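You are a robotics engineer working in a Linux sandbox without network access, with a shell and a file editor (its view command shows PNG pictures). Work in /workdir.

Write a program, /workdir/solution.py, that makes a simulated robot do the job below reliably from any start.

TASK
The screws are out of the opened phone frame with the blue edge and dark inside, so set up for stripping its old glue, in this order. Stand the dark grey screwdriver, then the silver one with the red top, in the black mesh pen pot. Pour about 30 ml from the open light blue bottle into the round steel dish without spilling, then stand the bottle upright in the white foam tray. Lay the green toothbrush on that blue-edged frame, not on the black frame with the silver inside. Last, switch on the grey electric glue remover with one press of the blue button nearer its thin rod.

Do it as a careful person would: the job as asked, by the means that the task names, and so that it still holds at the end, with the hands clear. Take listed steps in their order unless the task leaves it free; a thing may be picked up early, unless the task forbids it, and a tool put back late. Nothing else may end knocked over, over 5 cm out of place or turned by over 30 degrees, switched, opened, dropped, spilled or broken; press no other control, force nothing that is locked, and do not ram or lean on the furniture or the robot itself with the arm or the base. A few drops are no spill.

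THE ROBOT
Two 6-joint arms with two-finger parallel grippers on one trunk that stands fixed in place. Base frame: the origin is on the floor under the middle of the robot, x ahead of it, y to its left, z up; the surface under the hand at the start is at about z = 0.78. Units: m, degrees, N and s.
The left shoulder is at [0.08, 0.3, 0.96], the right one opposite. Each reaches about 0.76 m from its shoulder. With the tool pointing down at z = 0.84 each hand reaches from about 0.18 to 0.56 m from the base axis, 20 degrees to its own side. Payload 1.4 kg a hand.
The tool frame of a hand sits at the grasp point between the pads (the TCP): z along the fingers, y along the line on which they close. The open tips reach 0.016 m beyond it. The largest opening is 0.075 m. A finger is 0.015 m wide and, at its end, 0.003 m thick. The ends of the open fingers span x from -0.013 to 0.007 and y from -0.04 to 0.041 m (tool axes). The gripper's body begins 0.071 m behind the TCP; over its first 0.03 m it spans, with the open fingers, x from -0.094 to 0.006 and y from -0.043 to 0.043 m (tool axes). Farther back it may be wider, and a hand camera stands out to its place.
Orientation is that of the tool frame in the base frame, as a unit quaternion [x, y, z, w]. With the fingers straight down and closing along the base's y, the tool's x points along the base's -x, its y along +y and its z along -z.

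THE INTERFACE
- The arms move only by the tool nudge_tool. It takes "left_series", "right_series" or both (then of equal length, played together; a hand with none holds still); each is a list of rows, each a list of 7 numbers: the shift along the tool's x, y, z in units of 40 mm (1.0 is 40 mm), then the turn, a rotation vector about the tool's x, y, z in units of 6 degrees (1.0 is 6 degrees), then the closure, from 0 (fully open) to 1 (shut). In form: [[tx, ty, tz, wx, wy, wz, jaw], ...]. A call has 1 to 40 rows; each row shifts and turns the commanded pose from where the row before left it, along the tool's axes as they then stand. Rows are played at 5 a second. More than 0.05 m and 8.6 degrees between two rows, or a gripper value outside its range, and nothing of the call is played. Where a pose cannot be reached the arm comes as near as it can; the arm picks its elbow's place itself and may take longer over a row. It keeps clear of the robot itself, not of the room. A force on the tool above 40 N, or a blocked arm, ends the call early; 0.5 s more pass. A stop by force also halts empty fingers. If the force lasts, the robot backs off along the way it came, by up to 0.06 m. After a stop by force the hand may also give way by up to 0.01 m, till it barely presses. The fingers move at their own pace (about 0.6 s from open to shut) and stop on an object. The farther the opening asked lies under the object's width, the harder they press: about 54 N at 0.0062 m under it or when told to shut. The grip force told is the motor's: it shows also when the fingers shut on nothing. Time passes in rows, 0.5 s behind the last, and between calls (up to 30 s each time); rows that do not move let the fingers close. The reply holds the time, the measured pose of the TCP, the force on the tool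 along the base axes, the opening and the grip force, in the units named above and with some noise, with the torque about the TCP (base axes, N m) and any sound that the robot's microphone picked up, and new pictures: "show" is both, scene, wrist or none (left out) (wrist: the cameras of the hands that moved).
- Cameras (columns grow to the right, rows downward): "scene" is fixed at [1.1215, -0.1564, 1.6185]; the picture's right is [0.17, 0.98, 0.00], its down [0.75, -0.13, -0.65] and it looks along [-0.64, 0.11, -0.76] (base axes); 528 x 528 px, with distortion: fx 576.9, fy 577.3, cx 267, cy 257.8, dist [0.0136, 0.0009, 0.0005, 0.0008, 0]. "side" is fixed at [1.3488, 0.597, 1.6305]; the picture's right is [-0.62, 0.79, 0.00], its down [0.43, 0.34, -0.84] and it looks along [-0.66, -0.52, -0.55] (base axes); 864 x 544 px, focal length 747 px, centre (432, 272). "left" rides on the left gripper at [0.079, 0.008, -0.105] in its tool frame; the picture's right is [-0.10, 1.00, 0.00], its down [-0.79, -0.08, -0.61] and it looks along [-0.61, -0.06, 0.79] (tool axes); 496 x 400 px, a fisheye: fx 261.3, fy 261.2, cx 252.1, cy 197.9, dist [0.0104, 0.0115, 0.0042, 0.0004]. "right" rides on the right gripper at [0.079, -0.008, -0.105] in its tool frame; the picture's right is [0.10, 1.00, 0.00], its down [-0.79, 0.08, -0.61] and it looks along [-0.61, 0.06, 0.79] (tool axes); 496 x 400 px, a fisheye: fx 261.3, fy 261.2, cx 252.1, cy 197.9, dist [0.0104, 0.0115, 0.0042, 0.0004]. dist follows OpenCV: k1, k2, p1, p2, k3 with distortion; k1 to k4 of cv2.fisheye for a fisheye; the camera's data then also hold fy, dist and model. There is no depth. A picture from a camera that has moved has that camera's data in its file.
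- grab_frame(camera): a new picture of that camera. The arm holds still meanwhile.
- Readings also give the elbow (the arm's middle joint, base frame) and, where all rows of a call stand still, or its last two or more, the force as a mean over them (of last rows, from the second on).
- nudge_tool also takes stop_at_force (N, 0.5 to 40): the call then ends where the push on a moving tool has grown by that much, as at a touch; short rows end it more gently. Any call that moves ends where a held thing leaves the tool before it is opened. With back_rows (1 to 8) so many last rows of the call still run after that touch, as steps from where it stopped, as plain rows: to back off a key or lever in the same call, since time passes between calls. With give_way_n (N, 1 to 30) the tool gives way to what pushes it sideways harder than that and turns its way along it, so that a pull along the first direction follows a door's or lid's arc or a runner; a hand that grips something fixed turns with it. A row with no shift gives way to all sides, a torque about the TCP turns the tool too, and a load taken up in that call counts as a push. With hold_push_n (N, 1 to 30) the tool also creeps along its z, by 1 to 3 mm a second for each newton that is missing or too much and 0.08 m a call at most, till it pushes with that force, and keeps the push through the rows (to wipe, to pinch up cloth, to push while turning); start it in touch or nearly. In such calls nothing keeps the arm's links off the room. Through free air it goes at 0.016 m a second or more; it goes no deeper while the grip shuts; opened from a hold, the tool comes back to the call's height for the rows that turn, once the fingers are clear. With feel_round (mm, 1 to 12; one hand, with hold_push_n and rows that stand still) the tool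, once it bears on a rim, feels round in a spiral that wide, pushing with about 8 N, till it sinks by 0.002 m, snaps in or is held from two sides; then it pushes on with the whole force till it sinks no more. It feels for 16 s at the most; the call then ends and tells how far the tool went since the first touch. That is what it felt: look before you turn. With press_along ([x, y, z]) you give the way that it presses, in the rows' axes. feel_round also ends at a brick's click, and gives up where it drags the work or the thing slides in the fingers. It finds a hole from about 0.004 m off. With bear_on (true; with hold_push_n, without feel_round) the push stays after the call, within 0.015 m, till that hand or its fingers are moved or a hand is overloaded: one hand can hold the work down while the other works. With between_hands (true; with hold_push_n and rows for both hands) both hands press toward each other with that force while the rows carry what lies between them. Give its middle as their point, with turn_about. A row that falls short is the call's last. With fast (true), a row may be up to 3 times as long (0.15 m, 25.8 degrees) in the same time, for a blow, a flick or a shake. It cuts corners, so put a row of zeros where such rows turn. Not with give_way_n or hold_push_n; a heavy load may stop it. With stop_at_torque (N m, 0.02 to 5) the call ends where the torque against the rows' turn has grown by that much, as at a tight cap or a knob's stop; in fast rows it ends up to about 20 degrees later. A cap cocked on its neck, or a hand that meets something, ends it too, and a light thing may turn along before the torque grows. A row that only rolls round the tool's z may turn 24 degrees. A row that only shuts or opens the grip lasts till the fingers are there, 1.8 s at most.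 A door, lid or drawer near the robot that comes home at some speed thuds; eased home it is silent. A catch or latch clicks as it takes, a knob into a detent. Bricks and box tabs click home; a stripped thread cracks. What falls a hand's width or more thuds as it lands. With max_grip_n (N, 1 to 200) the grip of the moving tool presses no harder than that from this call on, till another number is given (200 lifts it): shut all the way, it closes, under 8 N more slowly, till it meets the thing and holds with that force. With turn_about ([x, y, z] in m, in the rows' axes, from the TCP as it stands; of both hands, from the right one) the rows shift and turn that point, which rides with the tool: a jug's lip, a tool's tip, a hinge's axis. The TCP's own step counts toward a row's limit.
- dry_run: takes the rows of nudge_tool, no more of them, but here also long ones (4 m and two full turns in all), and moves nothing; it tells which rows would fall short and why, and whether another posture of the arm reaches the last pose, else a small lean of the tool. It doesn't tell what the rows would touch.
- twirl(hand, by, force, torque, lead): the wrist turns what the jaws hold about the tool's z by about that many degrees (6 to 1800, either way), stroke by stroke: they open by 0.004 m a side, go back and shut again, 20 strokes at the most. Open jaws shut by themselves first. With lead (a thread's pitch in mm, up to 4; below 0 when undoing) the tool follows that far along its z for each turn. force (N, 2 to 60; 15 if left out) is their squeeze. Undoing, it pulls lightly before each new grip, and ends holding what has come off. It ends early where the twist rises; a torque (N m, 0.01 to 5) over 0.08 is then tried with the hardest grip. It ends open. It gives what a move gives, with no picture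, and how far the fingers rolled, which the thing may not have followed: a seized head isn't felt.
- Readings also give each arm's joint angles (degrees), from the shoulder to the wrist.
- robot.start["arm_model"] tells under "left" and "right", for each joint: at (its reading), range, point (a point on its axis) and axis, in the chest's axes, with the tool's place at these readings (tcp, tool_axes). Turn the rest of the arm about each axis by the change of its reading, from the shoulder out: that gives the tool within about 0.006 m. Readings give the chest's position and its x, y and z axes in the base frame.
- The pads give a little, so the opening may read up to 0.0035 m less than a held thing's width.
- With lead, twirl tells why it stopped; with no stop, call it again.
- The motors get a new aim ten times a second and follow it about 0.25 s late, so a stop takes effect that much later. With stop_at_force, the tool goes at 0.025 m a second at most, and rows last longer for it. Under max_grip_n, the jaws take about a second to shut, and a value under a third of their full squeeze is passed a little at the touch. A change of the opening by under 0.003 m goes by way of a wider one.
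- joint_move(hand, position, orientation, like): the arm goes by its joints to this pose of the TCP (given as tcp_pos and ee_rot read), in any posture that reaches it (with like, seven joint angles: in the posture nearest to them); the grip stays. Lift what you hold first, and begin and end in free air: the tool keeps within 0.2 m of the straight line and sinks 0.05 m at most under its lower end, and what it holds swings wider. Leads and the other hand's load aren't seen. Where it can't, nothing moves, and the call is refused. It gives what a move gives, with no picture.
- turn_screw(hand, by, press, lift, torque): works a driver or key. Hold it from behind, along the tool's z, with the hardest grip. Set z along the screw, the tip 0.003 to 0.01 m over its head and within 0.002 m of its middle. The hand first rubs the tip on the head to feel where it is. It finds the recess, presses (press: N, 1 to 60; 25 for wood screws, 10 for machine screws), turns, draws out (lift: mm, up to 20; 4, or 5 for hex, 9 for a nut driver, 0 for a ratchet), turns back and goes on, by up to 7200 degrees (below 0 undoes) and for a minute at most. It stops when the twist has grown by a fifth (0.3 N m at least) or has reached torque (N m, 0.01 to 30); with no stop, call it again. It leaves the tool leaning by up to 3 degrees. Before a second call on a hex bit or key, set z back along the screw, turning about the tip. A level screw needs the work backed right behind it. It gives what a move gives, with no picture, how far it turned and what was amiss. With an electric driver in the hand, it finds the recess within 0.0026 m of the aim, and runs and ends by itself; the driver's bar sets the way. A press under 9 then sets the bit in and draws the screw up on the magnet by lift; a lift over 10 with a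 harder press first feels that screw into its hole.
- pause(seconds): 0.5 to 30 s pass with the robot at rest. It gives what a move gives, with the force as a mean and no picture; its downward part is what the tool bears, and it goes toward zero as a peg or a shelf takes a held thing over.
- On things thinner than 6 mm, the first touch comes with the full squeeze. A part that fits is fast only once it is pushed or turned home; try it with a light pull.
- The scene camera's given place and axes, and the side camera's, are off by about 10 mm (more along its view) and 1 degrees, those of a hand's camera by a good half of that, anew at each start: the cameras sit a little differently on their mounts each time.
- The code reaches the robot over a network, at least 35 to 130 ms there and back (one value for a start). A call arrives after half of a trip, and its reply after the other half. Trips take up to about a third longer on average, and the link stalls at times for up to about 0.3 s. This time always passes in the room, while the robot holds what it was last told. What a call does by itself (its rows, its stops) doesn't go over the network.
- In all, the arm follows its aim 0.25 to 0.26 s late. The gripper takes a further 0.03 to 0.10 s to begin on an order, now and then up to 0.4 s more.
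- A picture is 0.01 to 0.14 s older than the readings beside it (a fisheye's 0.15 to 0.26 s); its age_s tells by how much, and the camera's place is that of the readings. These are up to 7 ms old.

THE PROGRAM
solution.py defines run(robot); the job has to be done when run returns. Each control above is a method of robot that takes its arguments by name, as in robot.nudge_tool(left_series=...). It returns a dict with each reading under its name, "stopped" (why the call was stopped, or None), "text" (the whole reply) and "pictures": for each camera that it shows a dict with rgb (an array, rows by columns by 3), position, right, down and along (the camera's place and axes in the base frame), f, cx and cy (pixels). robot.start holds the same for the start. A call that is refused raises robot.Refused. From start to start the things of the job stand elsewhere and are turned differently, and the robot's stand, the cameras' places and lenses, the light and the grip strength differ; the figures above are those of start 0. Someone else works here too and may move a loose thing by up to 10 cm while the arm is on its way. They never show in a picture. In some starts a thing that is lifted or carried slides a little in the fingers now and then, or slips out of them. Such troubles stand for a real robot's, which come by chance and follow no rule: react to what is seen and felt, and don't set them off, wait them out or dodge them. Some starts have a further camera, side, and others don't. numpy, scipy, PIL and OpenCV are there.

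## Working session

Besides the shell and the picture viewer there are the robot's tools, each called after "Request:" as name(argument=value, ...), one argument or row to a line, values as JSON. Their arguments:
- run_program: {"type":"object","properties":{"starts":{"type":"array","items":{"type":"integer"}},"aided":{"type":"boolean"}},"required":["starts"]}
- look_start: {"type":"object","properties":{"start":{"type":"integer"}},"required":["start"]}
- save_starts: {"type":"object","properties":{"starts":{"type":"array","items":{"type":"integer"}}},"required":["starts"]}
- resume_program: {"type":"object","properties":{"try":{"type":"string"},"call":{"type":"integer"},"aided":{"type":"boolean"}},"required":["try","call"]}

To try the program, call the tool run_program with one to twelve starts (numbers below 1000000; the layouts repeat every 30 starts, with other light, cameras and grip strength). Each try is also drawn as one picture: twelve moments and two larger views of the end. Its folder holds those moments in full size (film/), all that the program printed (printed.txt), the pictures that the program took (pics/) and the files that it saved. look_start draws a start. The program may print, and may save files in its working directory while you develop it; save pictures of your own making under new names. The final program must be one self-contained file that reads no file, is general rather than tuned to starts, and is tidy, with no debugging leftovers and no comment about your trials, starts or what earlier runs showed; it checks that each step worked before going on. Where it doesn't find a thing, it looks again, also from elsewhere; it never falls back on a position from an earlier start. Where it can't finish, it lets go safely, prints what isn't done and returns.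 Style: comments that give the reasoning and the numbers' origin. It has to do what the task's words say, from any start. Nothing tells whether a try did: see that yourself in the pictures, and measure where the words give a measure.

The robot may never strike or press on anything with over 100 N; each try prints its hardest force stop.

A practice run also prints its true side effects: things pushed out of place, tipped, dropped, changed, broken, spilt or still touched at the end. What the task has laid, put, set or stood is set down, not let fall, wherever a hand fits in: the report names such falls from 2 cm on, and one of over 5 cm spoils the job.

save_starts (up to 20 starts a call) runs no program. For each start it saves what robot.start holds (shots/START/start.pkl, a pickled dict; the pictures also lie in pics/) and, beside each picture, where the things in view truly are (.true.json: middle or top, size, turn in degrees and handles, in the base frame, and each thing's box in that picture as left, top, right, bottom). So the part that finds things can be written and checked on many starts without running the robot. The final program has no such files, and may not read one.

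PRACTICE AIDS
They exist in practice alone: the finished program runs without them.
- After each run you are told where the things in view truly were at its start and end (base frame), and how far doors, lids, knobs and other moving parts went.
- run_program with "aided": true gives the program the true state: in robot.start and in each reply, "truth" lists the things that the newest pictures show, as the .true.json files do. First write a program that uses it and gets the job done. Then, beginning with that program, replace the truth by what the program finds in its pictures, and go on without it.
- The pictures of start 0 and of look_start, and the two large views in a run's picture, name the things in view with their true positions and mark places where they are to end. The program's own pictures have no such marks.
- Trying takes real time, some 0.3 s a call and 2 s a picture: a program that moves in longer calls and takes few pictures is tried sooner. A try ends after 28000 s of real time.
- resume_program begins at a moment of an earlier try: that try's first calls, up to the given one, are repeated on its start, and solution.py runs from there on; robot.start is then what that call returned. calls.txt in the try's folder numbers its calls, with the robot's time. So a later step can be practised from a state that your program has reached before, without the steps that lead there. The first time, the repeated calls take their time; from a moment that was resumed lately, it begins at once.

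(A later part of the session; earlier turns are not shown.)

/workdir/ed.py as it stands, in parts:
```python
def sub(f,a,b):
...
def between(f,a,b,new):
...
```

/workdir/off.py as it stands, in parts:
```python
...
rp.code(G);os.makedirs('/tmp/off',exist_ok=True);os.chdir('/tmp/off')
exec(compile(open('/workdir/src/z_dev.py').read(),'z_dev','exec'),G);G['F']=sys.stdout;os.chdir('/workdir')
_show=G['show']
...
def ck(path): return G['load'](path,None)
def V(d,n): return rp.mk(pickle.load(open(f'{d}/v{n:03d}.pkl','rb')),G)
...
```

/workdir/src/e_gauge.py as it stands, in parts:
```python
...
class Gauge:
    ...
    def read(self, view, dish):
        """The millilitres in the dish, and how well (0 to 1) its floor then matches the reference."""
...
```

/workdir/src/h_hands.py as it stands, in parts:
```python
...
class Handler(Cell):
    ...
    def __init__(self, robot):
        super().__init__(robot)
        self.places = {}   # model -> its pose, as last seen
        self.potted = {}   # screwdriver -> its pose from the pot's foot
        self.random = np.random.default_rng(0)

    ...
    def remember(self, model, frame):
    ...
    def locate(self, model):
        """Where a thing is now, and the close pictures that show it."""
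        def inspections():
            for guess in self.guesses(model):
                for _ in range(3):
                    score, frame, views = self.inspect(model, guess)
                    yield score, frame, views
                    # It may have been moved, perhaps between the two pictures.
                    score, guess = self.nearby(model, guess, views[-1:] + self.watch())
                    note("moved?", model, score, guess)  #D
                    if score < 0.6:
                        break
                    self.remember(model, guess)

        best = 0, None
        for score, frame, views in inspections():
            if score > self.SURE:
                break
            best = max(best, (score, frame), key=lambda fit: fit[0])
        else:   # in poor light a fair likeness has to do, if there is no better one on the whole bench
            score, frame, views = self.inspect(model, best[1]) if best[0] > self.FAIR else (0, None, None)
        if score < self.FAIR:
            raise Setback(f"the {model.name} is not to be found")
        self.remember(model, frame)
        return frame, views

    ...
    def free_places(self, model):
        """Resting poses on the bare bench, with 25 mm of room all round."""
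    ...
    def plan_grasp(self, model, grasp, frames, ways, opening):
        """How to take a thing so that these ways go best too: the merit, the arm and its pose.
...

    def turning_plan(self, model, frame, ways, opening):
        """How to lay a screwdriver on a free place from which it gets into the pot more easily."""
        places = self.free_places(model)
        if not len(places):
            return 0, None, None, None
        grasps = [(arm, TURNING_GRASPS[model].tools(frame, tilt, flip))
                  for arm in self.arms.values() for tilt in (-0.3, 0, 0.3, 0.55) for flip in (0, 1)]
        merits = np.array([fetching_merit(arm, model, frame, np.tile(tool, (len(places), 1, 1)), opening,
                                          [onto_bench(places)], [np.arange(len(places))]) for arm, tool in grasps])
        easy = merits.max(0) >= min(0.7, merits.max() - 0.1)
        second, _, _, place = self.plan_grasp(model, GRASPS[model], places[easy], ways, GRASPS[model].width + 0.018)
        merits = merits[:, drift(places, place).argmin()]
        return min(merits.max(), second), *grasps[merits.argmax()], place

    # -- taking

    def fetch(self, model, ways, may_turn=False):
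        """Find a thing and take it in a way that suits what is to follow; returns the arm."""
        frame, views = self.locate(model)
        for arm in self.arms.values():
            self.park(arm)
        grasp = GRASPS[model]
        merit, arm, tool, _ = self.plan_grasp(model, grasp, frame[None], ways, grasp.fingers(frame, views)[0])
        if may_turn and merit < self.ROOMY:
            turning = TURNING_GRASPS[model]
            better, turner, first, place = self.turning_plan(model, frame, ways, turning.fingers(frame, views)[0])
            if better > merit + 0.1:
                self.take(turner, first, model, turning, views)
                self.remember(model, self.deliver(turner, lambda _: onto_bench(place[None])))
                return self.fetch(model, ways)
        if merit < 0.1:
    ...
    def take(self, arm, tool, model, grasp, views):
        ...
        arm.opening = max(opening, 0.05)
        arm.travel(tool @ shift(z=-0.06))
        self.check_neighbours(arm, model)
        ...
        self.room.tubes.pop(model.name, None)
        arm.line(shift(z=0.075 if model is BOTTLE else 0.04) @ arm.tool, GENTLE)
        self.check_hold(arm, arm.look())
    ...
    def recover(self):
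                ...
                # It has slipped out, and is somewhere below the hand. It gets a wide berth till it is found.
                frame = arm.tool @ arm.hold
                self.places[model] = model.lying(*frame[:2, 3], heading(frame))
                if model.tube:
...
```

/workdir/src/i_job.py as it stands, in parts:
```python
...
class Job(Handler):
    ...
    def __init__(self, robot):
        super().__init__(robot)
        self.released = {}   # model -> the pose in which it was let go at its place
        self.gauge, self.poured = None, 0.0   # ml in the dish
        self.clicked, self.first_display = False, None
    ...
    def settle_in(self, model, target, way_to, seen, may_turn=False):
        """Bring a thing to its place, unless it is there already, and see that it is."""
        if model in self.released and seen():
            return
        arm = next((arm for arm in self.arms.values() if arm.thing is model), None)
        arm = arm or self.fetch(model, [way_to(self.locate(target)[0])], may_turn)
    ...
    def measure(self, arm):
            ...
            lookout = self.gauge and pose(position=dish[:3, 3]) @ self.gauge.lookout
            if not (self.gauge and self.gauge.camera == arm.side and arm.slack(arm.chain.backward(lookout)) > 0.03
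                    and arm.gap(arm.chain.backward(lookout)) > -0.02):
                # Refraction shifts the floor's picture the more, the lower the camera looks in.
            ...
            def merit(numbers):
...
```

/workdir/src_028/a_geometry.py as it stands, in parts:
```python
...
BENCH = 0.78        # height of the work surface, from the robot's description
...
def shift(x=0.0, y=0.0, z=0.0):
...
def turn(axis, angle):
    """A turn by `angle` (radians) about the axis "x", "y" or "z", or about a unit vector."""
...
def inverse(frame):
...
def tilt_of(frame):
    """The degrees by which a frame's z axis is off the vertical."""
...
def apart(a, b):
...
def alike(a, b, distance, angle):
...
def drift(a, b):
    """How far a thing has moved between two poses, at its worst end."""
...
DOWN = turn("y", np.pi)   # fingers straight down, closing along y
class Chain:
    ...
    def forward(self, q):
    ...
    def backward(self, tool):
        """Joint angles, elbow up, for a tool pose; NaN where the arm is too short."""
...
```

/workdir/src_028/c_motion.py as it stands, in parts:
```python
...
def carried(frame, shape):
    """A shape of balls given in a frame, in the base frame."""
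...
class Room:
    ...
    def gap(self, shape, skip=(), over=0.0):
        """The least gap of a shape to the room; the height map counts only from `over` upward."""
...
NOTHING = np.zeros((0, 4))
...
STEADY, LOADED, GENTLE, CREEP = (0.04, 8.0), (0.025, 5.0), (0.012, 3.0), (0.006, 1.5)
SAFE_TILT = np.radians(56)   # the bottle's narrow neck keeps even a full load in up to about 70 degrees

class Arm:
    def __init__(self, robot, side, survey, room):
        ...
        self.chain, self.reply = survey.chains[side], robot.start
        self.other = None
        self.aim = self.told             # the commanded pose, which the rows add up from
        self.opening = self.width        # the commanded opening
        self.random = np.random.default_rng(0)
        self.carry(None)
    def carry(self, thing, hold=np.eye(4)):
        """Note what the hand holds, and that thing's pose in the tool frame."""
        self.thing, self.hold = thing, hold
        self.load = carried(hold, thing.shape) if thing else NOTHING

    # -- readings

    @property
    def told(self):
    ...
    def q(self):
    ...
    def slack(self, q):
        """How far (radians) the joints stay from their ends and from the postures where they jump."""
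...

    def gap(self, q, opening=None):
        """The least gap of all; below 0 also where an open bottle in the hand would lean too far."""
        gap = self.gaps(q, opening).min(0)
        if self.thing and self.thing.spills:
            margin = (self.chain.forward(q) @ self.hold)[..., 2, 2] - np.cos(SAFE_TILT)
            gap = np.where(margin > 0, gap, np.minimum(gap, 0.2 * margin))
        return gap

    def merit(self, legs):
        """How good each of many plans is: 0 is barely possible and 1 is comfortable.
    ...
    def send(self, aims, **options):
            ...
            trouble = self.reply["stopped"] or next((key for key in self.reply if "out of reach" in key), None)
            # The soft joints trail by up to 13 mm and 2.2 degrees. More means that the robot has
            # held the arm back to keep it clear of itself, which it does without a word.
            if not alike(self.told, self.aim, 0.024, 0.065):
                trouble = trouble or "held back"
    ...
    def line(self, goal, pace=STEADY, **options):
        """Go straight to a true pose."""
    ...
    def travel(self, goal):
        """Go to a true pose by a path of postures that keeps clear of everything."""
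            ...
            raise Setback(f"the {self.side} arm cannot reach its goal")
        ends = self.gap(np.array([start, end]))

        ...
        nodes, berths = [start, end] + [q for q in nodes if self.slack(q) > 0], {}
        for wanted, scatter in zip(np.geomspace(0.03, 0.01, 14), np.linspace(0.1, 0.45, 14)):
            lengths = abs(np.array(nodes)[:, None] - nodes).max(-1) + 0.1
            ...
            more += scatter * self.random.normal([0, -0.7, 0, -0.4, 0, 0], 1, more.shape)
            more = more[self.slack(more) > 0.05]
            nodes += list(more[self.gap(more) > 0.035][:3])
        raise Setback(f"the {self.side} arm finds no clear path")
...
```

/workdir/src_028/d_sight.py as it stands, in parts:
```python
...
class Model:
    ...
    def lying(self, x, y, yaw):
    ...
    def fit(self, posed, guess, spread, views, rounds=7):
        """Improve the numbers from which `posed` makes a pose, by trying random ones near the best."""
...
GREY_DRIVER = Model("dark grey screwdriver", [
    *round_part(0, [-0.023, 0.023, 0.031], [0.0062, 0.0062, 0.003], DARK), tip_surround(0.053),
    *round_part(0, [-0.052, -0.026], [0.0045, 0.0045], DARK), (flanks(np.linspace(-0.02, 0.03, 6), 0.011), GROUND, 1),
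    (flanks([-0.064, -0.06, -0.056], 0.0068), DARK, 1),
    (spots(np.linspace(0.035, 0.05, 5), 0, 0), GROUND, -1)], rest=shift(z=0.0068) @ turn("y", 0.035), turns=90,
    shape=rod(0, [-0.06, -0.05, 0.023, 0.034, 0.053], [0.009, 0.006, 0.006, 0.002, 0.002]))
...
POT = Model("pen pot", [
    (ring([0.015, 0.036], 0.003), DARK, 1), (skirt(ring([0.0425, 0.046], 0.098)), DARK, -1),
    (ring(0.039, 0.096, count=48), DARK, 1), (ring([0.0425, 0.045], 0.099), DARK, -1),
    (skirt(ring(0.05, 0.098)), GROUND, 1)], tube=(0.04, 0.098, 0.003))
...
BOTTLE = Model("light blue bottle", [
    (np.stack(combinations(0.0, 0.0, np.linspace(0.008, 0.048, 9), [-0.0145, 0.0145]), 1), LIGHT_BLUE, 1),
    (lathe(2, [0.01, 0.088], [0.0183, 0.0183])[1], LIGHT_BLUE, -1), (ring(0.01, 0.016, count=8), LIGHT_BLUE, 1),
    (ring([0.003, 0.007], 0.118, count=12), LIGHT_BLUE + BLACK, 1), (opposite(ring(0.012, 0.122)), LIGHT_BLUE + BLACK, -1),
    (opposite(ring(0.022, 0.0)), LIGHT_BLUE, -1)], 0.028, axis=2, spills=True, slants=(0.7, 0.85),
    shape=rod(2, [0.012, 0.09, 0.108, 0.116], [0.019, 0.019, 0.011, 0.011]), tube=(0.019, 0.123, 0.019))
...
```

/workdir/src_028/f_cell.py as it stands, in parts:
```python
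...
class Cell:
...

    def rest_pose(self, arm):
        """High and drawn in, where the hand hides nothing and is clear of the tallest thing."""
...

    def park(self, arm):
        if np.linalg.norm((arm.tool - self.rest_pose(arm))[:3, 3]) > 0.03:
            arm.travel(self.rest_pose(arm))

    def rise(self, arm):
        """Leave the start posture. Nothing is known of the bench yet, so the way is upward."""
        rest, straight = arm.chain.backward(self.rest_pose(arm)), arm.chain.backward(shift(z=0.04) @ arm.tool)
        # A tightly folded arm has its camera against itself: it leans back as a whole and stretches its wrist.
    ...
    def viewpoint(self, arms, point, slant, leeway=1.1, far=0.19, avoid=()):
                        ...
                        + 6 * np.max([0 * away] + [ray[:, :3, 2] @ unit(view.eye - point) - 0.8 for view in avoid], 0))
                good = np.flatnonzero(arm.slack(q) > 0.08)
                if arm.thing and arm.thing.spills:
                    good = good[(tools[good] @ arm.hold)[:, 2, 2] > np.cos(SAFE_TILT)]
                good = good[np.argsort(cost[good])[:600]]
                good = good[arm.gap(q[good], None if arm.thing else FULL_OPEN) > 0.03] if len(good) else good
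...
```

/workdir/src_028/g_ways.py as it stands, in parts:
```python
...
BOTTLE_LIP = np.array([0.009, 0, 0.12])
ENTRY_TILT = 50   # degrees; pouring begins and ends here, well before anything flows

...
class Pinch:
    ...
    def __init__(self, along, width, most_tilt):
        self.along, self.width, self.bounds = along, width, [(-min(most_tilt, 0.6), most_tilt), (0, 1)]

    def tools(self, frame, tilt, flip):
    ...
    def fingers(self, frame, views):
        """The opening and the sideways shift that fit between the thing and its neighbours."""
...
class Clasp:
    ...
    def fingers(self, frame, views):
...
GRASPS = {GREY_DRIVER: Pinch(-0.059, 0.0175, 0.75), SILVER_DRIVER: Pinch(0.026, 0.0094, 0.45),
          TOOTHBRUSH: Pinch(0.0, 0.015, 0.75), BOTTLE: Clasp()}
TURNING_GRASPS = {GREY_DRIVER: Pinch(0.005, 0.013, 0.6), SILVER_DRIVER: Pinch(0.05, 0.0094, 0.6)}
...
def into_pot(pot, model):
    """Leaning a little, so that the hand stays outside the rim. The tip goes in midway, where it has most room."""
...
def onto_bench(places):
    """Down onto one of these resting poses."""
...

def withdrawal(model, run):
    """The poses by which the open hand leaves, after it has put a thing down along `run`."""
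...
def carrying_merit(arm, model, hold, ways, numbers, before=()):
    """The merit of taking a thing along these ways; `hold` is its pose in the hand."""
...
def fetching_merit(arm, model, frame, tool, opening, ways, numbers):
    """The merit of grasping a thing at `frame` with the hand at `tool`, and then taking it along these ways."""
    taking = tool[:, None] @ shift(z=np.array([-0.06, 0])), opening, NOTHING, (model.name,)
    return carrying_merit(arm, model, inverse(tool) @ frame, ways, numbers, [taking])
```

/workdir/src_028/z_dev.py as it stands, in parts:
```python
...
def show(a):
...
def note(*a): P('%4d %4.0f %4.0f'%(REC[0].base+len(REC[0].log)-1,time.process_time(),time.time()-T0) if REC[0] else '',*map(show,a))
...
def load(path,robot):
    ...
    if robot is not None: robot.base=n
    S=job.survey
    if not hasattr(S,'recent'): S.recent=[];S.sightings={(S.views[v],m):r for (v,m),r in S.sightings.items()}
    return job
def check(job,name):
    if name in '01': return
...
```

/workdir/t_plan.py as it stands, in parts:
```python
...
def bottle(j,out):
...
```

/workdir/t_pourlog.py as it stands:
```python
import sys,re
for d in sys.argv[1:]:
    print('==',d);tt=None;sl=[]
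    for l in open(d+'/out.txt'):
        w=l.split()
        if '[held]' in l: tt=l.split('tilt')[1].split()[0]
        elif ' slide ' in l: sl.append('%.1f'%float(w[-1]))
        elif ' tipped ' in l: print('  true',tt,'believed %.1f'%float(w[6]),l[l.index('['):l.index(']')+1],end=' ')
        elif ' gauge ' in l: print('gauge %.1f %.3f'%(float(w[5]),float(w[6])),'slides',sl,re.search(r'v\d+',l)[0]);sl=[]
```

```bash
cd /workdir && python3 t_pourlog.py runs/029_start46 runs/029_start53 runs/029_start45
```

```text
== runs/029_start46
gauge 0.0 1.000 slides ['-1.4', '0.8'] v084
  true 84 believed 83.1 [-0.003  0.015  0.095] gauge 2.9 1.000 slides ['1.3', '-0.0'] v092
  true 85 believed 86.4 [-0.002  0.013  0.096] gauge 8.7 0.990 slides ['0.1', '-0.3'] v100
  true 89 believed 90.0 [-0.002  0.014  0.094] gauge 23.9 0.974 slides ['-0.6', '-0.5'] v108
  true 88 believed 91.2 [-0.001  0.014  0.095] gauge 25.3 0.976 slides ['0.8', '-6.2'] v116
  true 86 believed 87.4 [-0.     0.014  0.095] gauge 25.3 0.978 slides ['0.3', '0.2'] v124
  true 86 believed 89.2 [-0.001  0.015  0.096] gauge 24.3 0.980 slides ['-1.0', '-4.3'] v132
  true 86 believed 87.4 [-0.001  0.015  0.095] gauge 24.3 0.980 slides ['-1.8', '-0.3'] v140
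  true 87 believed 89.2 [-0.001  0.014  0.096] gauge 24.8 0.982 slides ['-0.6', '-0.4'] v148
  true 89 believed 90.8 [0.    0.015 0.098] gauge 26.2 0.974 slides ['-1.3', '-0.2'] v156
== runs/029_start53
gauge 0.0 1.000 slides ['0.5', '1.7'] v056
  true 82 believed 82.7 [ 0.004 -0.011  0.089] gauge 0.0 0.998 slides ['1.0', '1.1'] v064
  true 85 believed 86.1 [ 0.004 -0.01   0.077] gauge 1.1 0.999 slides ['1.1', '1.6', '0.2', '-0.7', '0.9', '0.3'] v091
  true 82 believed 82.7 [ 0.005 -0.01   0.088] gauge 0.0 0.997 slides ['1.6', '-0.6'] v099
  true 85 believed 86.3 [ 0.005 -0.01   0.082] gauge 0.0 0.997 slides ['1.8', '-0.6'] v107
  true 89 believed 89.5 [ 0.005 -0.008  0.08 ] gauge 22.5 0.970 slides ['1.1', '3.1', '-0.7'] v121
  true 91 believed 91.4 [-0.003  0.01   0.091] gauge 30.0 1.000 slides ['1.2', '0.9', '-0.5', '0.6'] v139
== runs/029_start45
gauge 0.0 1.000 slides ['0.7', '0.5'] v135
  true 84 believed 83.2 [0.005 0.008 0.095] gauge 0.0 1.000 slides ['1.6', '0.9'] v143
  true 87 believed 86.7 [0.005 0.006 0.096] gauge 14.8 0.976 slides ['2.0', '0.9'] v151
  true 90 believed 91.1 [0.004 0.006 0.096] gauge 22.9 0.988 slides ['1.2', '-0.7', '-3.4'] v160
  true 89 believed 92.7 [0.005 0.007 0.096] gauge 24.8 0.986 slides ['-2.9', '-2.6'] v168
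  true 91 believed 94.0 [0.004 0.007 0.096] gauge 27.1 0.984 slides ['-1.9', '-3.0'] v176
  true 83 believed 88.6 [0.004 0.007 0.097] gauge 27.6 0.986 slides ['-5.9', '-2.7', '-4.7'] v185
```

```bash
cd /workdir && ls shots | tr '\n' ' '; echo; for d in shots/*/; do ls $d/pics | grep -q side || echo "no side $d"; done; python3 - <<'EOF'
import glob,pickle
seen={}
for f in sorted(glob.glob('/workdir/runs/02[5-9]*/out.txt')):
    t=open(f).read()
    if ' side>' not in t: print('no side in',f)
EOF
cat src/b_survey.py | sed -n '1,140p'
```

```text
0 1 10 11 12 13 14 15 16 17 18 19 2 20 21 22 23 24 25 26 27 28 29 3 30 31 32 33 34 35 36 37 38 39 4 5 6 7 8 9 
no side in /workdir/runs/026_start24/out.txt
no side in /workdir/runs/026_start25/out.txt


# ---------------------------------------------------------------------------
# Pictures, and the self-calibration that makes all cameras and both arms agree
# ---------------------------------------------------------------------------

ORANGE = np.array([190.0, 126.0, 66.0])   # the bench's colour, to which all pictures are balanced


def colour(darkest, lightest, red, blue):
    """A range of colours: of brightness, and of log(red / green) and log(blue / green)."""
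    low, high = np.array([np.log([darkest + 4, lightest + 4]), red, blue], np.float32).T
    return [((low + high) / 2, (high - low) / 2)]


def likeness(tones, ranges):
    """1 well inside one of these ranges of colours, 0.5 on its border and 0 far outside."""
    away = [np.square(np.square((tones[..., :3] - middle) / half)).sum(-1) for middle, half in ranges]
    return 1 / (1 + np.square(np.min(away, 0)))


# Read off balanced pictures, in which grey looks a little blue.
BARE = colour(35, 330, (0.28, 0.53), (-0.88, -0.38))
GROUND = BARE + colour(35, 130, (0.52, 0.95), (-0.1, 0.36))   # the bench or its dark red work mat
DARK = colour(4, 125, (-0.48, 0.27), (-0.32, 0.45))
BLACK = colour(-2, 62, (-2.0, 0.4), (-0.4, 1.6))
STEEL = colour(50, 450, (-0.42, 0.26), (-0.32, 0.40))
SILVER = colour(75, 450, (-0.38, 0.18), (-0.22, 0.38))
CAP = colour(85, 450, (-0.38, 0.3), (-0.22, 0.38))
WHITE = colour(135, 400, (-0.32, 0.10), (-0.15, 0.28))
RED = colour(15, 190, (0.58, 2.6), (-0.35, 1.3))
CRIMSON = colour(25, 260, (0.55, 2.6), (0.32, 1.4))   # bluer than the mat
GREEN = colour(70, 330, (-0.70, 0.06), (-0.40, 0.03))
LIGHT_BLUE = (colour(22, 260, (-0.75, -0.17), (0.06, 0.39)) + colour(22, 260, (-1.1, -0.44), (0.12, 0.48))
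              + colour(8, 200, (-2.0, -0.75), (0.2, 0.7)))   # greener than other blue things, at any depth of shade
BLUE = colour(50, 260, (-1.0, -0.15), (0.24, 0.9))


class View:
    """One picture with its lens and its pose. The survey keeps `frame` corrected."""

    def __init__(self, camera, picture, tool=None, opening=0.0):
        self.camera, self.lens = camera, picture
        self.told = from_axes([picture[k] for k in ("right", "down", "along")], picture["position"])
        self.frame = self.told
        self.told_tool = self.tool = tool     # the hand's pose, for a hand camera
        self.wobble = np.zeros(6)             # what the arm's error model leaves unexplained
        self.usable = self._usable(opening)
        # Cameras differ in gain and colour cast, so each picture is balanced on the orange bench.
        smooth = cv2.GaussianBlur(picture["rgb"].astype(np.float32), (0, 0), 0.6)
        red, green, blue = np.moveaxis(smooth, -1, 0)
        warm = (red > 70) & (green > 0.45 * red) & (green < 0.82 * red) & (blue < 0.7 * green)
        gain = ORANGE / np.median(smooth[warm], 0) if warm.sum() > 500 else 1
        self.smooth = (smooth * gain).astype(np.float32)
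        red, green, blue = np.moveaxis(np.log(self.smooth + 4), -1, 0)
        # Brightness and hue apart, so that shade changes only the first; then where the room is seen.
        self.tones = np.dstack([(red + green + blue) / 3, red - green, blue - green, self.usable])

    def shows(self, shade):
        """1 where the picture has this colour."""
        return (likeness(self.tones, shade) > 0.5) * self.tones[..., 3]

    @property
    def eye(self):
        return self.frame[:3, 3]

    def pixels(self, points):
        """Where these points of the base frame lie in the picture."""
        frame = self.frame.astype(points.dtype)
        x, y, z = np.moveaxis((points - frame[:3, 3]) @ frame[:3, :3], -1, 0)
        k = [float(value) for value in self.lens.get("dist", np.zeros(5))]
        if self.lens.get("model") == "fisheye":
            r = np.sqrt(x * x + y * y) + 1e-9
            angle = np.arctan2(r, z)
            a2 = angle * angle
            scale = angle * (1 + a2 * (k[0] + a2 * (k[1] + a2 * (k[2] + a2 * k[3])))) / r
            u, v = x * scale, y * scale
        else:
            x, y = x / np.maximum(z, 0.01), y / np.maximum(z, 0.01)
            r2 = x * x + y * y
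            scale = 1 + r2 * (k[0] + r2 * (k[1] + r2 * k[4]))
            u = x * scale + 2 * k[2] * x * y + k[3] * (r2 + 2 * x * x)
            v = y * scale + 2 * k[3] * x * y + k[2] * (r2 + 2 * y * y)
        return np.stack([self.lens["f"] * u + self.lens["cx"],
                         self.lens.get("fy", self.lens["f"]) * v + self.lens["cy"]], -1)

    def detail(self, points):
        """How much this view counts at a point: its pixels per square millimetre of bench."""
        line = self.eye - points
        return 1e-6 * self.lens["f"] ** 2 * (0.3 + 0.7 * abs(unit(line)[..., 2])) / (line ** 2).sum(-1)

    def sample(self, image, points):
        """The values of a picture-sized array at these points; zero outside the picture."""
        where = self.pixels(points).astype(np.float32)
        where = where.reshape(-1, where.shape[-2], 2)
        values = np.concatenate([cv2.remap(image, where[i:i + 30000], None, cv2.INTER_LINEAR)
                                 for i in range(0, len(where), 30000)])   # OpenCV's size limit
        return values.reshape(points.shape[:-1] + image.shape[2:])

    def hide(self, shape):
        """Leave out of all fits what lies behind these balls (rows of x, y, z and radius)."""
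        lines = shape[:, :3] - self.eye
        far = np.linalg.norm(lines, axis=1)
        ahead = lines @ self.frame[:3, 2] > 0.3 * far
        shown = np.ones(self.usable.shape, np.float32)
        for centre, radius in zip(self.pixels(shape[ahead, :3]), self.lens["f"] * shape[ahead, 3] / far[ahead]):
            cv2.circle(shown, tuple(int(k) for k in centre), int(1.2 * radius) + 3, 0, -1)
        self.tones[..., 3] *= shown
        return self

    def _usable(self, opening):
        """1 where the picture shows the room, 0 on its own hand and in the fisheye's dark corners."""
        height, width = self.lens["rgb"].shape[:2]
        usable = np.ones((height, width), np.float32)
        if self.tool is not None:
            parts = [finger_points(opening, sign) for sign in (-1, 1)]
            outlines = [self.pixels(apply(self.tool, part)) for part in parts]
            base = np.vstack(outlines)[:, 1].max() - 0.12 * height   # the body fills the rest below
            for outline in outlines:
                cv2.fillConvexPoly(usable, cv2.convexHull(outline.astype(np.int32)), 0)
            usable[int(base):] = 0
            rows, columns = np.indices(usable.shape)
            usable[np.hypot(columns - width / 2, rows - height / 2) > 0.57 * width] = 0
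            # The camera sits up to some 8 mm off its nominal place, which is about 18 px on the fingers.
            usable = cv2.erode(usable, cv2.getStructuringElement(cv2.MORPH_ELLIPSE, (37, 37)))
        return usable


def plan_grid(xs, ys, z):
    return np.stack(np.broadcast_arrays(xs[:, None], ys[None, :], z), -1)


class Survey:
    """Bundle adjustment of all pictures, with the arms' errors among the unknowns.

    The arms are read 2 to 6 degrees off, but nearly all of that is one fixed offset in each joint.
    Small patches on the bench are matched from picture to picture, and the joint offsets and all
    cameras' mounts are solved for. That brings hands and cameras to agree within 1 to 2 mm.
    """
```

```bash
cd /workdir && python3 - <<'EOF'
import pickle,numpy as np
np.set_printoptions(suppress=True,precision=2,linewidth=200)
R=np.vstack(pickle.load(open('/tmp/sag.pkl','rb')))
for name,m in (('bottle',(R[:,4]>.034)&(R[:,4]<.037)),('other',(R[:,4]<.02)|(R[:,4]>.04))):
  for lo,hi in ((.2,.35),(.35,.45),(.45,.55),(.55,.7)):
    k=m&(R[:,0]>lo)&(R[:,0]<=hi);z=1000*R[k,3]
    print(name,lo,hi,k.sum(),'z pct',np.percentile(z,[0,5,50,95,100]),'dq',np.degrees(R[k,11:17].mean(0)),'xy max',1000*np.linalg.norm(R[k,1:3],axis=1).max())
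EOF
```

```text
bottle 0.2 0.35 34 z pct [-8.1  -1.19  1.18  3.36  3.93] dq [ 0.2   0.52 -0.6   0.25  0.16  0.29] xy max 4.646054658583894
bottle 0.35 0.45 88 z pct [-11.49  -9.79  -1.85   2.48   3.08] dq [-0.05  0.07  0.15  0.25  0.44 -0.24] xy max 5.959713370600578
bottle 0.45 0.55 29 z pct [-17.23 -15.36  -3.07   2.01   3.86] dq [-0.02  0.39 -0.03  0.35 -0.5  -0.17] xy max 8.204888808734076
bottle 0.55 0.7 1183 z pct [-24.79 -16.17   0.33   6.08  11.82] dq [ 0.02 -0.07  0.06  0.71  0.01 -0.17] xy max 8.977635721391792
other 0.2 0.35 802 z pct [-6.12 -3.29  0.84  4.42  8.1 ] dq [ 0.    0.1  -0.19 -0.05 -0.04 -0.  ] xy max 7.982733891714592
other 0.35 0.45 518 z pct [-8.05 -5.17  1.4   6.21 10.11] dq [-0.05 -0.21 -0.04  0.19  0.07 -0.04] xy max 8.056558856557198
other 0.45 0.55 503 z pct [-12.35  -5.34   2.66   6.95  11.17] dq [-0.03 -0.48  0.2   0.13  0.02 -0.04] xy max 17.704931472028356
other 0.55 0.7 105 z pct [-9.92 -6.84  4.1   9.9  12.29] dq [ 0.   -0.32 -0.22  0.25  0.01 -0.06] xy max 7.909769117519656
```

```bash
cd /workdir && sed -n '1,/^class Chain/p' src/a_geometry.py; cat ed.py
```

```text
from contextlib import contextmanager

import cv2
import numpy as np
from scipy import ndimage, sparse
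from scipy.optimize import differential_evolution
from scipy.sparse import csgraph
from scipy.sparse.linalg import spsolve
from scipy.spatial.transform import Rotation

BENCH = 0.78        # height of the work surface, from the robot's description
FULL_OPEN = 0.075   # the gripper's largest opening
UP = np.array([0.0, 0.0, 1.0])
SIDES = ("left", "right")


class Setback(Exception):
    """A step did not work out; the message tells why."""


# ---------------------------------------------------------------------------
# Geometry. A pose is a 4 x 4 matrix; most helpers take whole stacks of them.
# ---------------------------------------------------------------------------

def unit(v):
    v = np.asarray(v, float)
    return v / np.linalg.norm(v, axis=-1, keepdims=True)


def skew(v):
    half = np.zeros(v.shape[:-1] + (3, 3))
    half[..., 1, 0], half[..., 0, 2], half[..., 2, 1] = v[..., 2], v[..., 1], v[..., 0]
    return half - half.swapaxes(-1, -2)


def pose(rotation=np.eye(3), position=np.zeros(3)):
    rotation, position = np.asarray(rotation, float), np.asarray(position, float)
    out = np.zeros(np.broadcast_shapes(rotation.shape[:-2], position.shape[:-1]) + (4, 4))
    out[..., :3, :3], out[..., :3, 3], out[..., 3, 3] = rotation, position, 1
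    return out


def shift(x=0.0, y=0.0, z=0.0):
    return pose(position=np.stack(np.broadcast_arrays(x, y, z), -1))


def turn(axis, angle):
    """A turn by `angle` (radians) about the axis "x", "y" or "z", or about a unit vector."""
    k = skew(np.eye(3)["xyz".index(axis)] if isinstance(axis, str) else axis)
    angle = np.asarray(angle, float)[..., None, None]
    return pose(np.eye(3) + np.sin(angle) * k + (1 - np.cos(angle)) * (k @ k))


def twist(six):
    """The pose for a rotation vector followed by a position."""
    return pose(Rotation.from_rotvec(six[:3]).as_matrix(), six[3:])


def rotvec(frame):
    return Rotation.from_matrix(frame[..., :3, :3]).as_rotvec()


def inverse(frame):
    back = frame[..., :3, :3].swapaxes(-1, -2)
    return pose(back, -(back @ frame[..., :3, 3:])[..., 0])


def apply(frame, points):
    return points @ frame[..., :3, :3].swapaxes(-1, -2) + frame[..., None, :3, 3]


def from_axes(axes, position):
    """The pose with these (rounded) x, y and z axes."""
    u, _, v = np.linalg.svd(np.array(axes, float).T)
    return pose(u @ v, position)


def blend(a, b, part):
    """The pose `part` of the way from a to b, along a straight line and the shortest turn."""
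    swing = Rotation.from_rotvec(part * rotvec(inverse(a) @ b)).as_matrix()
    return pose(a[:3, :3] @ swing, a[:3, 3] + part * (b[:3, 3] - a[:3, 3]))


def heading(frame):
    """The direction of a frame's x axis, seen from above."""
    return np.arctan2(frame[..., 1, 0], frame[..., 0, 0])


def tilt_of(frame):
    """The degrees by which a frame's z axis is off the vertical."""
    return np.degrees(np.arccos(frame[2, 2]))


def apart(a, b):
    return np.linalg.norm(a[..., :3, 3] - b[..., :3, 3], axis=-1)


def alike(a, b, distance, angle):
    return apart(a, b) < distance and np.linalg.norm(rotvec(inverse(a) @ b)) < angle


def drift(a, b):
    """How far a thing has moved between two poses, at its worst end."""
    ends = np.array([[-0.06, 0, 0], [0.06, 0, 0]])
    return np.linalg.norm(apply(a, ends) - apply(b, ends), axis=-1).max(-1)


def combinations(*choices):
    """One flat array for each choice; together they list every combination."""
    return [grid.ravel() for grid in np.meshgrid(*choices, indexing="ij")]


DOWN = turn("y", np.pi)   # fingers straight down, closing along y


class Chain:
def sub(f,a,b):
    s=open('/workdir/src/'+f).read();assert s.count(a)==1,(f,s.count(a),a);open('/workdir/src/'+f,'w').write(s.replace(a,b))
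def between(f,a,b,new):
    s=open('/workdir/src/'+f).read();i=s.index(a);j=s.index(b,i) if b else len(s);open('/workdir/src/'+f,'w').write(s[:i]+new+s[j:])
```

```bash
cd /workdir && rm -rf src_029 && cp -r src src_029
cat > /tmp/e1.py <<'EOF'
from ed import *
sub('a_geometry.py','return np.degrees(np.arccos(frame[2, 2]))','return np.degrees(np.arccos(np.clip(frame[..., 2, 2], -1, 1)))')
sub('c_motion.py','SAFE_TILT = np.radians(56)   # the bottle\'s narrow neck keeps even a full load in up to about 70 degrees','SAFE_TILT = 56   # degrees; the bottle\'s narrow neck keeps even a full load in up to about 70')
sub('c_motion.py','''        self.other = None
''','''        self.other = None
        # High and drawn in, where the hand hides nothing and is clear of the tallest thing.
        self.rest = shift(0.27, self.chain.base[1], BENCH + 0.33) @ turn("y", -0.6) @ DOWN
''')
sub('c_motion.py','''        self.load = carried(hold, thing.shape) if thing else NOTHING
''','''        self.load = carried(hold, thing.shape) if thing else NOTHING
        # The bottle is the only load that the soft joints feel: it adds a degree to the shoulder's sag.
        self.spills = bool(thing and thing.spills)
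        self.sag = np.radians([0, 1.1 * self.spills, 0, 0, 0, 0])
''')
between('c_motion.py','    def gap(self, q, opening=None):','    def merit(self, legs):','''    def gap(self, q, opening=None):
        return self.gaps(q, opening).min(0)

    def lean(self, tool):
        """How many degrees an open bottle in the hand would lean; 0 for any other load."""
        return tilt_of(tool @ self.hold) * self.spills

''')
sub('c_motion.py','''            # The soft joints trail by up to 13 mm and 2.2 degrees. More means that the robot has
            # held the arm back to keep it clear of itself, which it does without a word.
            if not alike(self.told, self.aim, 0.024, 0.065):''','''            # The soft joints trail by up to 2.2 degrees and 13 mm, or 26 mm with the bottle. More means that
            # the robot has held the arm back to keep it clear of itself, which it does without a word.
            if not alike(self.told, self.aim, 0.034 if self.spills else 0.024, 0.07):''')
between('c_motion.py','        ends = self.gap(np.array([start, end]))','        for wanted, scatter in','''        ends = self.gap(np.array([start, end]) + self.sag)
        steepest = max(SAFE_TILT, self.lean(self.tool), self.lean(goal)) + 1

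        def berth(a, b):
            """The least gap on an edge; leaving and arriving at a tight spot does not count."""
            run = np.linspace(a, b, 3 + int(abs(b - a).max() / 0.04))
            gaps, tools = self.gap(run + self.sag), self.chain.forward(run)
            if self.slack(run[1:]).min() < -0.02 or self.lean(tools).max() > steepest:
                return -1
            excused = np.min([gap - 0.004 + 0.15 * apart(tools, tool) for gap, tool in zip(ends, (self.tool, goal))], 0)
            return gaps[gaps < excused].min(initial=1)

        # A roadmap of postures: above and behind both ends, drawn in from them, then ever more scattered ones.
        nodes = [self.chain.backward(shift(z=rise) @ tool @ shift(z=-back)) for tool in (self.tool, goal)
                 for rise, back in ((0.05, 0), (0.11, 0), (0.04, 0.05))]
        nodes += [np.r_[q[0], self.chain.backward(self.rest)[1:]] for q in (start, end)]
        nodes, berths = [start, end] + [q for q in nodes if self.slack(q) > 0], {}
''')
sub('c_motion.py','''            more = more[self.slack(more) > 0.05]
            nodes += list(more[self.gap(more) > 0.035][:3])''','''            more = more[(self.slack(more) > 0.05) & (self.lean(self.chain.forward(more)) < SAFE_TILT)]
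            nodes += list(more[self.gap(more + self.sag) > 0.035][:3])''')
between('f_cell.py','    def rest_pose(self, arm):','    def rise(self, arm):','''    def park(self, arm):
        if apart(arm.tool, arm.rest) > 0.03:
            arm.travel(arm.rest)

''')
sub('f_cell.py','arm.chain.backward(self.rest_pose(arm))','arm.chain.backward(arm.rest)')
sub('f_cell.py','''                good = np.flatnonzero(arm.slack(q) > 0.08)
                if arm.thing and arm.thing.spills:
                    good = good[(tools[good] @ arm.hold)[:, 2, 2] > np.cos(SAFE_TILT)]
''','''                good = np.flatnonzero((arm.slack(q) > 0.08) & (arm.lean(tools) < SAFE_TILT))
''')
sub('i_job.py','''            if not (self.gauge and self.gauge.camera == arm.side and arm.slack(arm.chain.backward(lookout)) > 0.03
                    and arm.gap(arm.chain.backward(lookout)) > -0.02):''','''            if not (self.gauge and self.gauge.camera == arm.side and arm.lean(lookout) < SAFE_TILT + 7
                    and arm.slack(q := arm.chain.backward(lookout)) > 0.03 and arm.gap(q) > 0.012):''')
EOF
PYTHONPATH=. python3 /tmp/e1.py; grep -n rest_pose src/*.py *.py | head; python3 --version; grep -h "gauge" runs/029_start4[56]/out.txt | cut -c1-80 | head -3
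```

```text
solution.py:1335:    def rest_pose(self, arm):
solution.py:1340:        if np.linalg.norm((arm.tool - self.rest_pose(arm))[:3, 3]) > 0.03:
solution.py:1341:            arm.travel(self.rest_pose(arm))
solution.py:1345:        rest, straight = arm.chain.backward(self.rest_pose(arm)), arm.chain.backward(shift(z=0.04) @ arm.tool)
t_dbg.py:5:    run=np.linspace(a.chain.backward(T),a.chain.backward(c.rest_pose(a)),7);F=a.chain.forward(run)
t_plan.py:21:    for a in j.arms.values(): a.drive([a.chain.backward(j.rest_pose(a))])
t_plan.py:58:            for a in j.arms.values(): a.carry(None);a.drive([a.chain.backward(j.rest_pose(a))])
Python 3.13.15
 481  471 2677 gauge 0 0.0000 1.0000 (341.1 -582.7 780.0 |0) <v135 right>
 497  475 2761 gauge 0 0.0000 0.9998 (341.1 -582.7 780.0 |0) <v143 right>
 517  478 2885 gauge 0 14.7648 0.9761 (341.1 -582.7 780.0 |0) <v151 right>
```

```bash
cd /workdir && cat > /tmp/e2.py <<'EOF'
from ed import *
sub('h_hands.py','''        self.potted = {}   # screwdriver -> its pose from the pot's foot
''','''        self.released = {}   # model -> the pose in which it left the hand, at its place or by a slip
        self.potted = {}   # screwdriver -> its pose from the pot's foot
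''')
sub('i_job.py','''        self.released = {}   # model -> the pose in which it was let go at its place
''','')
sub('h_hands.py','''                    if score < 0.6:
                        break
                    self.remember(model, guess)
''','''                    if score < 0.6:
                        break
                    if model.tube:
                        self.remember(model, guess)
''')
sub('h_hands.py','''            best = max(best, (score, frame), key=lambda fit: fit[0])
        else:   # in poor light a fair likeness has to do, if there is no better one on the whole bench
''','''            if apart(frame, self.places.get(model, frame)) < 0.12:
                best = max(best, (score, frame), key=lambda fit: fit[0])
        else:   # in poor light a fair likeness near its last place has to do, if the whole bench has no better one
''')
sub('h_hands.py','''                frame = arm.tool @ arm.hold
                self.places[model]''','''                frame = self.released[model] = arm.tool @ arm.hold
                self.places[model]''')
sub('i_job.py','''        """Bring a thing to its place, unless it is there already, and see that it is."""
        if model in self.released and seen():
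            return
''','''        """Bring a thing to its place, unless it has been let go or has slipped there already, and see that it is."""
        if model in self.released and np.hypot(*(self.released[model] - self.places[target])[:2, 3]) < 0.12 and seen():
            return
''')
between('h_hands.py','    def turning_plan(','    # -- taking','''    def turning_plan(self, model, frame, ways, views):
        """How to lay a screwdriver on a free place from which it gets into the pot more easily.

        Returns the merit, the arm, its pose, the grasp and the place.
        """
        places, usual = self.free_places(model), GRASPS[model]
        if not len(places):
            return -np.inf, None, None, None, None
        options = [(arm, grasp.tools(frame, min(tilt, grasp.most_tilt), flip), grasp) for arm in self.arms.values()
                   for grasp in (TURNING_GRASPS[model], usual) for tilt in (-0.3, 0, 0.3, 0.55) for flip in (0, 1)]
        # The grasp at its end is for when the middle is hemmed in.
        merits = np.array([fetching_merit(arm, model, frame, np.tile(tool, (len(places), 1, 1)),
                                          grasp.fingers(frame, views)[0], [onto_bench(places)],
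                                          [np.arange(len(places))]).clip(max=0.4 if grasp is usual else None)
                           for arm, tool, grasp in options])
        easy = merits.max(0) >= min(0.7, merits.max() - 0.1)
        second, _, _, place = self.plan_grasp(model, usual, places[easy], ways, usual.width + 0.018)
        merits = merits[:, drift(places, place).argmin()]
        note("turning", merits.round(2), second, place)  #D
        return min(merits.max(), second), *options[merits.argmax()], place

''')
sub('h_hands.py','''            turning = TURNING_GRASPS[model]
            better, turner, first, place = self.turning_plan(model, frame, ways, turning.fingers(frame, views)[0])
''','''            better, turner, first, turning, place = self.turning_plan(model, frame, ways, views)
''')
sub('g_ways.py','''        self.along, self.width, self.bounds = along, width, [(-min(most_tilt, 0.6), most_tilt), (0, 1)]
''','''        self.along, self.width, self.most_tilt = along, width, most_tilt
        self.bounds = [(-min(most_tilt, 0.6), most_tilt), (0, 1)]
''')
sub('g_ways.py','''    taking = tool[:, None] @ shift(z=np.array([-0.06, 0])), opening, NOTHING, (model.name,)
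    return carrying_merit(arm, model, inverse(tool) @ frame, ways, numbers, [taking])''','''    taking = np.stack([tool @ shift(z=-HOVER), tool, lifted(model, tool)], 1), opening, NOTHING, (model.name,)
    return carrying_merit(arm, model, inverse(tool) @ frame, ways, numbers, [taking])''')
sub('g_ways.py','''def withdrawal(model, run):''','''def lifted(model, tool):
    """The hand's pose once it has raised a thing clear of the bench; the bottle also has to clear the dish."""
    return shift(z=0.075 if model is BOTTLE else 0.04) @ tool


def withdrawal(model, run):''')
sub('g_ways.py','''ENTRY_TILT = 50 ''','''HOVER = 0.06      # how far short of a grasp the hand stops for a last look
ENTRY_TILT = 50 ''')
sub('h_hands.py','arm.travel(tool @ shift(z=-0.06))','arm.travel(tool @ shift(z=-HOVER))')
sub('h_hands.py','arm.line(shift(z=0.075 if model is BOTTLE else 0.04) @ arm.tool, GENTLE)','arm.line(lifted(model, arm.tool), GENTLE)')
sub('z_dev.py','''    S=job.survey
''','''    S=job.survey
    for arm in job.arms.values():
        arm.rest=shift(0.27, arm.chain.base[1], BENCH + 0.33) @ turn("y", -0.6) @ DOWN;arm.carry(arm.thing,arm.hold)
''')
EOF
PYTHONPATH=. python3 /tmp/e2.py; sed -i 's/j.rest_pose(a)/a.rest/g' t_plan.py
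cat > t_turn2.py <<'EOF'
from off import *
import time
job=ck('runs/029_start55/ck_2.pkl');d='runs/029_start55'
views=[V(d,15),V(d,16)];job.watch=lambda:[V(d,9),V(d,10)]
job.remember(POT,POT.lying(.4802,.073,0));frame=GREY_DRIVER.lying(.5256,.1237,np.radians(132));job.remember(GREY_DRIVER,frame)
t=time.process_time();r=job.turning_plan(GREY_DRIVER,frame,[into_pot(job.places[POT],GREY_DRIVER)],views)
print(r[0],r[1].side,show(r[2]),r[3].along,show(r[4]),time.process_time()-t)
EOF
python3 t_turn2.py; cat t_plan.py | head -70
```

```text
 plan dark grey screwdriver left -0.4200 [ 1.369  0.253  0.927 -0.16   0.385  2.389  0.021  0.   ]
 plan dark grey screwdriver right -11.0000 [ 1.081  0.653  0.775 -0.018  0.303 -1.119  0.021  0.   ]
 turning [-10.53 -11.   -10.57 -11.   -11.    -0.4  -11.    -0.29 -10.61 -11.   -10.63 -11.   -11.   -10.12 -11.    -0.85 -11.   -11.   -11.   -11.   -11.   -11.   -11.   -11.   -11.   -11.   -11.   -11.
 -11.   -11.   -11.   -11.  ] -0.4200 (518.0 144.0 786.8 |135)
-0.4199634262535532 left (518.4 131.7 797.8 |132) 0.005 (518.0 144.0 786.8 |135) 5.839445321
import rp,sys,time,numpy as np,tab,mock,pickle
g=rp.code(globals())
QUIET=[True]
def note(*a):
    if not QUIET[0]: print('   ',*[x.name if isinstance(x,Model) else np.round(x,2) if not isinstance(x,str) else x for x in a])
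def truth_places(s):
    T=tab.truth(s);out={}
    for m,n,off,dy in ((GREY_DRIVER,'grey precision screwdriver',0,0),(SILVER_DRIVER,'silver precision screwdriver',-.069,0),(TOOTHBRUSH,'cleaning toothbrush',0,0),(POT,'pen pot',0,0),(BOTTLE,'alcohol bottle',0,0),(DISH,'steel screw dish',0,0),(TRAY,'foam screen tray',0,0),(FRAME,'blue phone frame',0,90)):
        t=T[n];y=np.radians(t['yaw']+dy);c=t.get('centre',t.get('top'))
        out[m]=m.lying(c[0]+off*np.cos(y),c[1]+off*np.sin(y),y)
    return out
def setup(s):
    j=Job(mock.Mock(s,globals()));h=np.load('runs/012_start0/h.npy');T0,T=tab.truth(0)['blue phone frame']['centre'],tab.truth(s)['blue phone frame']['centre']
    h[(np.hypot(j.room.xs[:,None]-.62,j.room.ys+.29)<.07)]=0;h[(np.hypot(j.room.xs[:,None]-.47,j.room.ys-.026)<.06)]=0
    if s%30==15:
        X=np.stack(np.broadcast_arrays(j.room.xs[:,None]-T[0],j.room.ys-T[1]),-1)@turn('z',np.pi/4)[:2,:2].T+T0[:2]
        h=ndimage.map_coordinates(h,np.moveaxis((X-[j.room.xs[0],j.room.ys[0]])/.008,-1,0),order=0)
    else: h=ndimage.shift(h,(np.array(T)-T0)[:2]/.008,order=0)
    j.room.set_heights(h)
    for m,f in truth_places(s).items(): j.remember(m,f)
    for a in j.arms.values(): a.drive([a.chain.backward(a.rest)])
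    pics=j.robot.start['pictures'];j.watch=lambda:[View('scene',pics['scene'])]
    return j
def fake_take(j,arm,tool,m,opening):
    j.park(arm.other);arm.opening=max(opening,.05);arm.travel(tool@shift(z=-.06));arm.opening=opening;arm.line(tool);arm.grip(GRASPS[m].width);arm.carry(m,inverse(tool)@j.places[m]);j.room.tubes.pop(m.name,None)
    arm.line(shift(z=.075 if m is BOTTLE else .04)@arm.tool)
def fake_put(j,arm,way):
    m=arm.thing;nu=j.plan_way(arm,way);run=way[0](*nu)@inverse(arm.hold);arm.travel(run[0]);arm.line(run[-1]);arm.grip(release_width(m));arm.carry(None)
    for t in withdrawal(m,run): arm.line(t)
    return way[0](*nu)[-1]
def slim(j,m,way,out):
    pl=j.places;op=GRASPS[m].width+.015
    v,arm,tool,_=j.plan_grasp(m,GRASPS[m],pl[m][None],[way],op);out.append('%s %s %.2f'%(m.name[:4],arm.side[0],v))
    if v<j.ROOMY and m is not TOOTHBRUSH:
        b,a2,t2,w=j.turning_plan(m,pl[m],[way],op);out.append('(turn %.2f)'%b)
        if b>v+.1:
            fake_take(j,a2,t2,m,op);j.remember(m,fake_put(j,a2,onto_bench(w[None])));j.park(a2);out.append('at %.2f %.2f %d'%(*pl[m][:2,3],np.degrees(heading(pl[m]))))
            v,arm,tool,_=j.plan_grasp(m,GRASPS[m],pl[m][None],[way],op);out.append('%s %.2f'%(arm.side[0],v))
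    fake_take(j,arm,tool,m,op);f=fake_put(j,arm,way)
    if m is not TOOTHBRUSH:
        d=np.arctan2(-f[1,0],-f[0,0]);j.potted[m]=pose(position=-pl[POT][:3,3])@standing(pl[POT],m,d,.45,0,.025,0);j.remember(POT,pl[POT])
    j.park(arm)
def bottle(j,out):
    pl=j.places;ways=[over_dish(pl[DISH]),into_tray(pl[TRAY])]
    v,arm,tool,_=j.plan_grasp(BOTTLE,GRASPS[BOTTLE],pl[BOTTLE][None],ways,FULL_OPEN);out.append('bott %s %.2f'%(arm.side[0],v))
    fake_take(j,arm,tool,BOTTLE,FULL_OPEN);P=pl[DISH][:3,3]+.01*UP
    look=j.viewpoint([arm],P,.92,.08,far=.17)[1];eye=apply(look,np.array([[.079,0,-.105]]))[0];out.append('look %.2f az %d tilt %d'%(np.linalg.norm(eye-P),np.degrees(np.arctan2(*(eye-P)[1::-1])),np.degrees(np.arccos((look@arm.hold)[2,2]))))
    arm.travel(look);n0=len(j.robot.trace);nu=j.plan_way(arm,ways[0]);fr=ways[0][0];arm.travel(fr(*nu)[0]@inverse(arm.hold));out.append('rows %d'%(len(j.robot.trace)-n0))
    q=arm.chain.backward(fr(*nu,np.arange(50,100,4))@inverse(arm.hold));out.append('slack %.2f jump %.2f'%(arm.slack(q).min(),abs(np.diff(q,axis=0)).max()))
    arm.travel(look);j.remember(BOTTLE,fake_put(j,arm,ways[1]));j.park(arm)
if __name__=='__main__':
  for s in map(int,sys.argv[1:]):
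    j=setup(s);pl=j.places;t=time.time();out=[]
    for f in (lambda:slim(j,GREY_DRIVER,into_pot(pl[POT],GREY_DRIVER),out),lambda:slim(j,SILVER_DRIVER,into_pot(pl[POT],SILVER_DRIVER),out),lambda:bottle(j,out),lambda:slim(j,TOOTHBRUSH,onto_frame(pl[FRAME]),out)):
        try: f()
        except Setback as e:
            out.append('!! %s'%e)
            for a in j.arms.values(): a.carry(None);a.drive([a.chain.backward(a.rest)])
        out.append('|')
    print(s,*out,'%.0fs'%(time.time()-t),flush=True)
```

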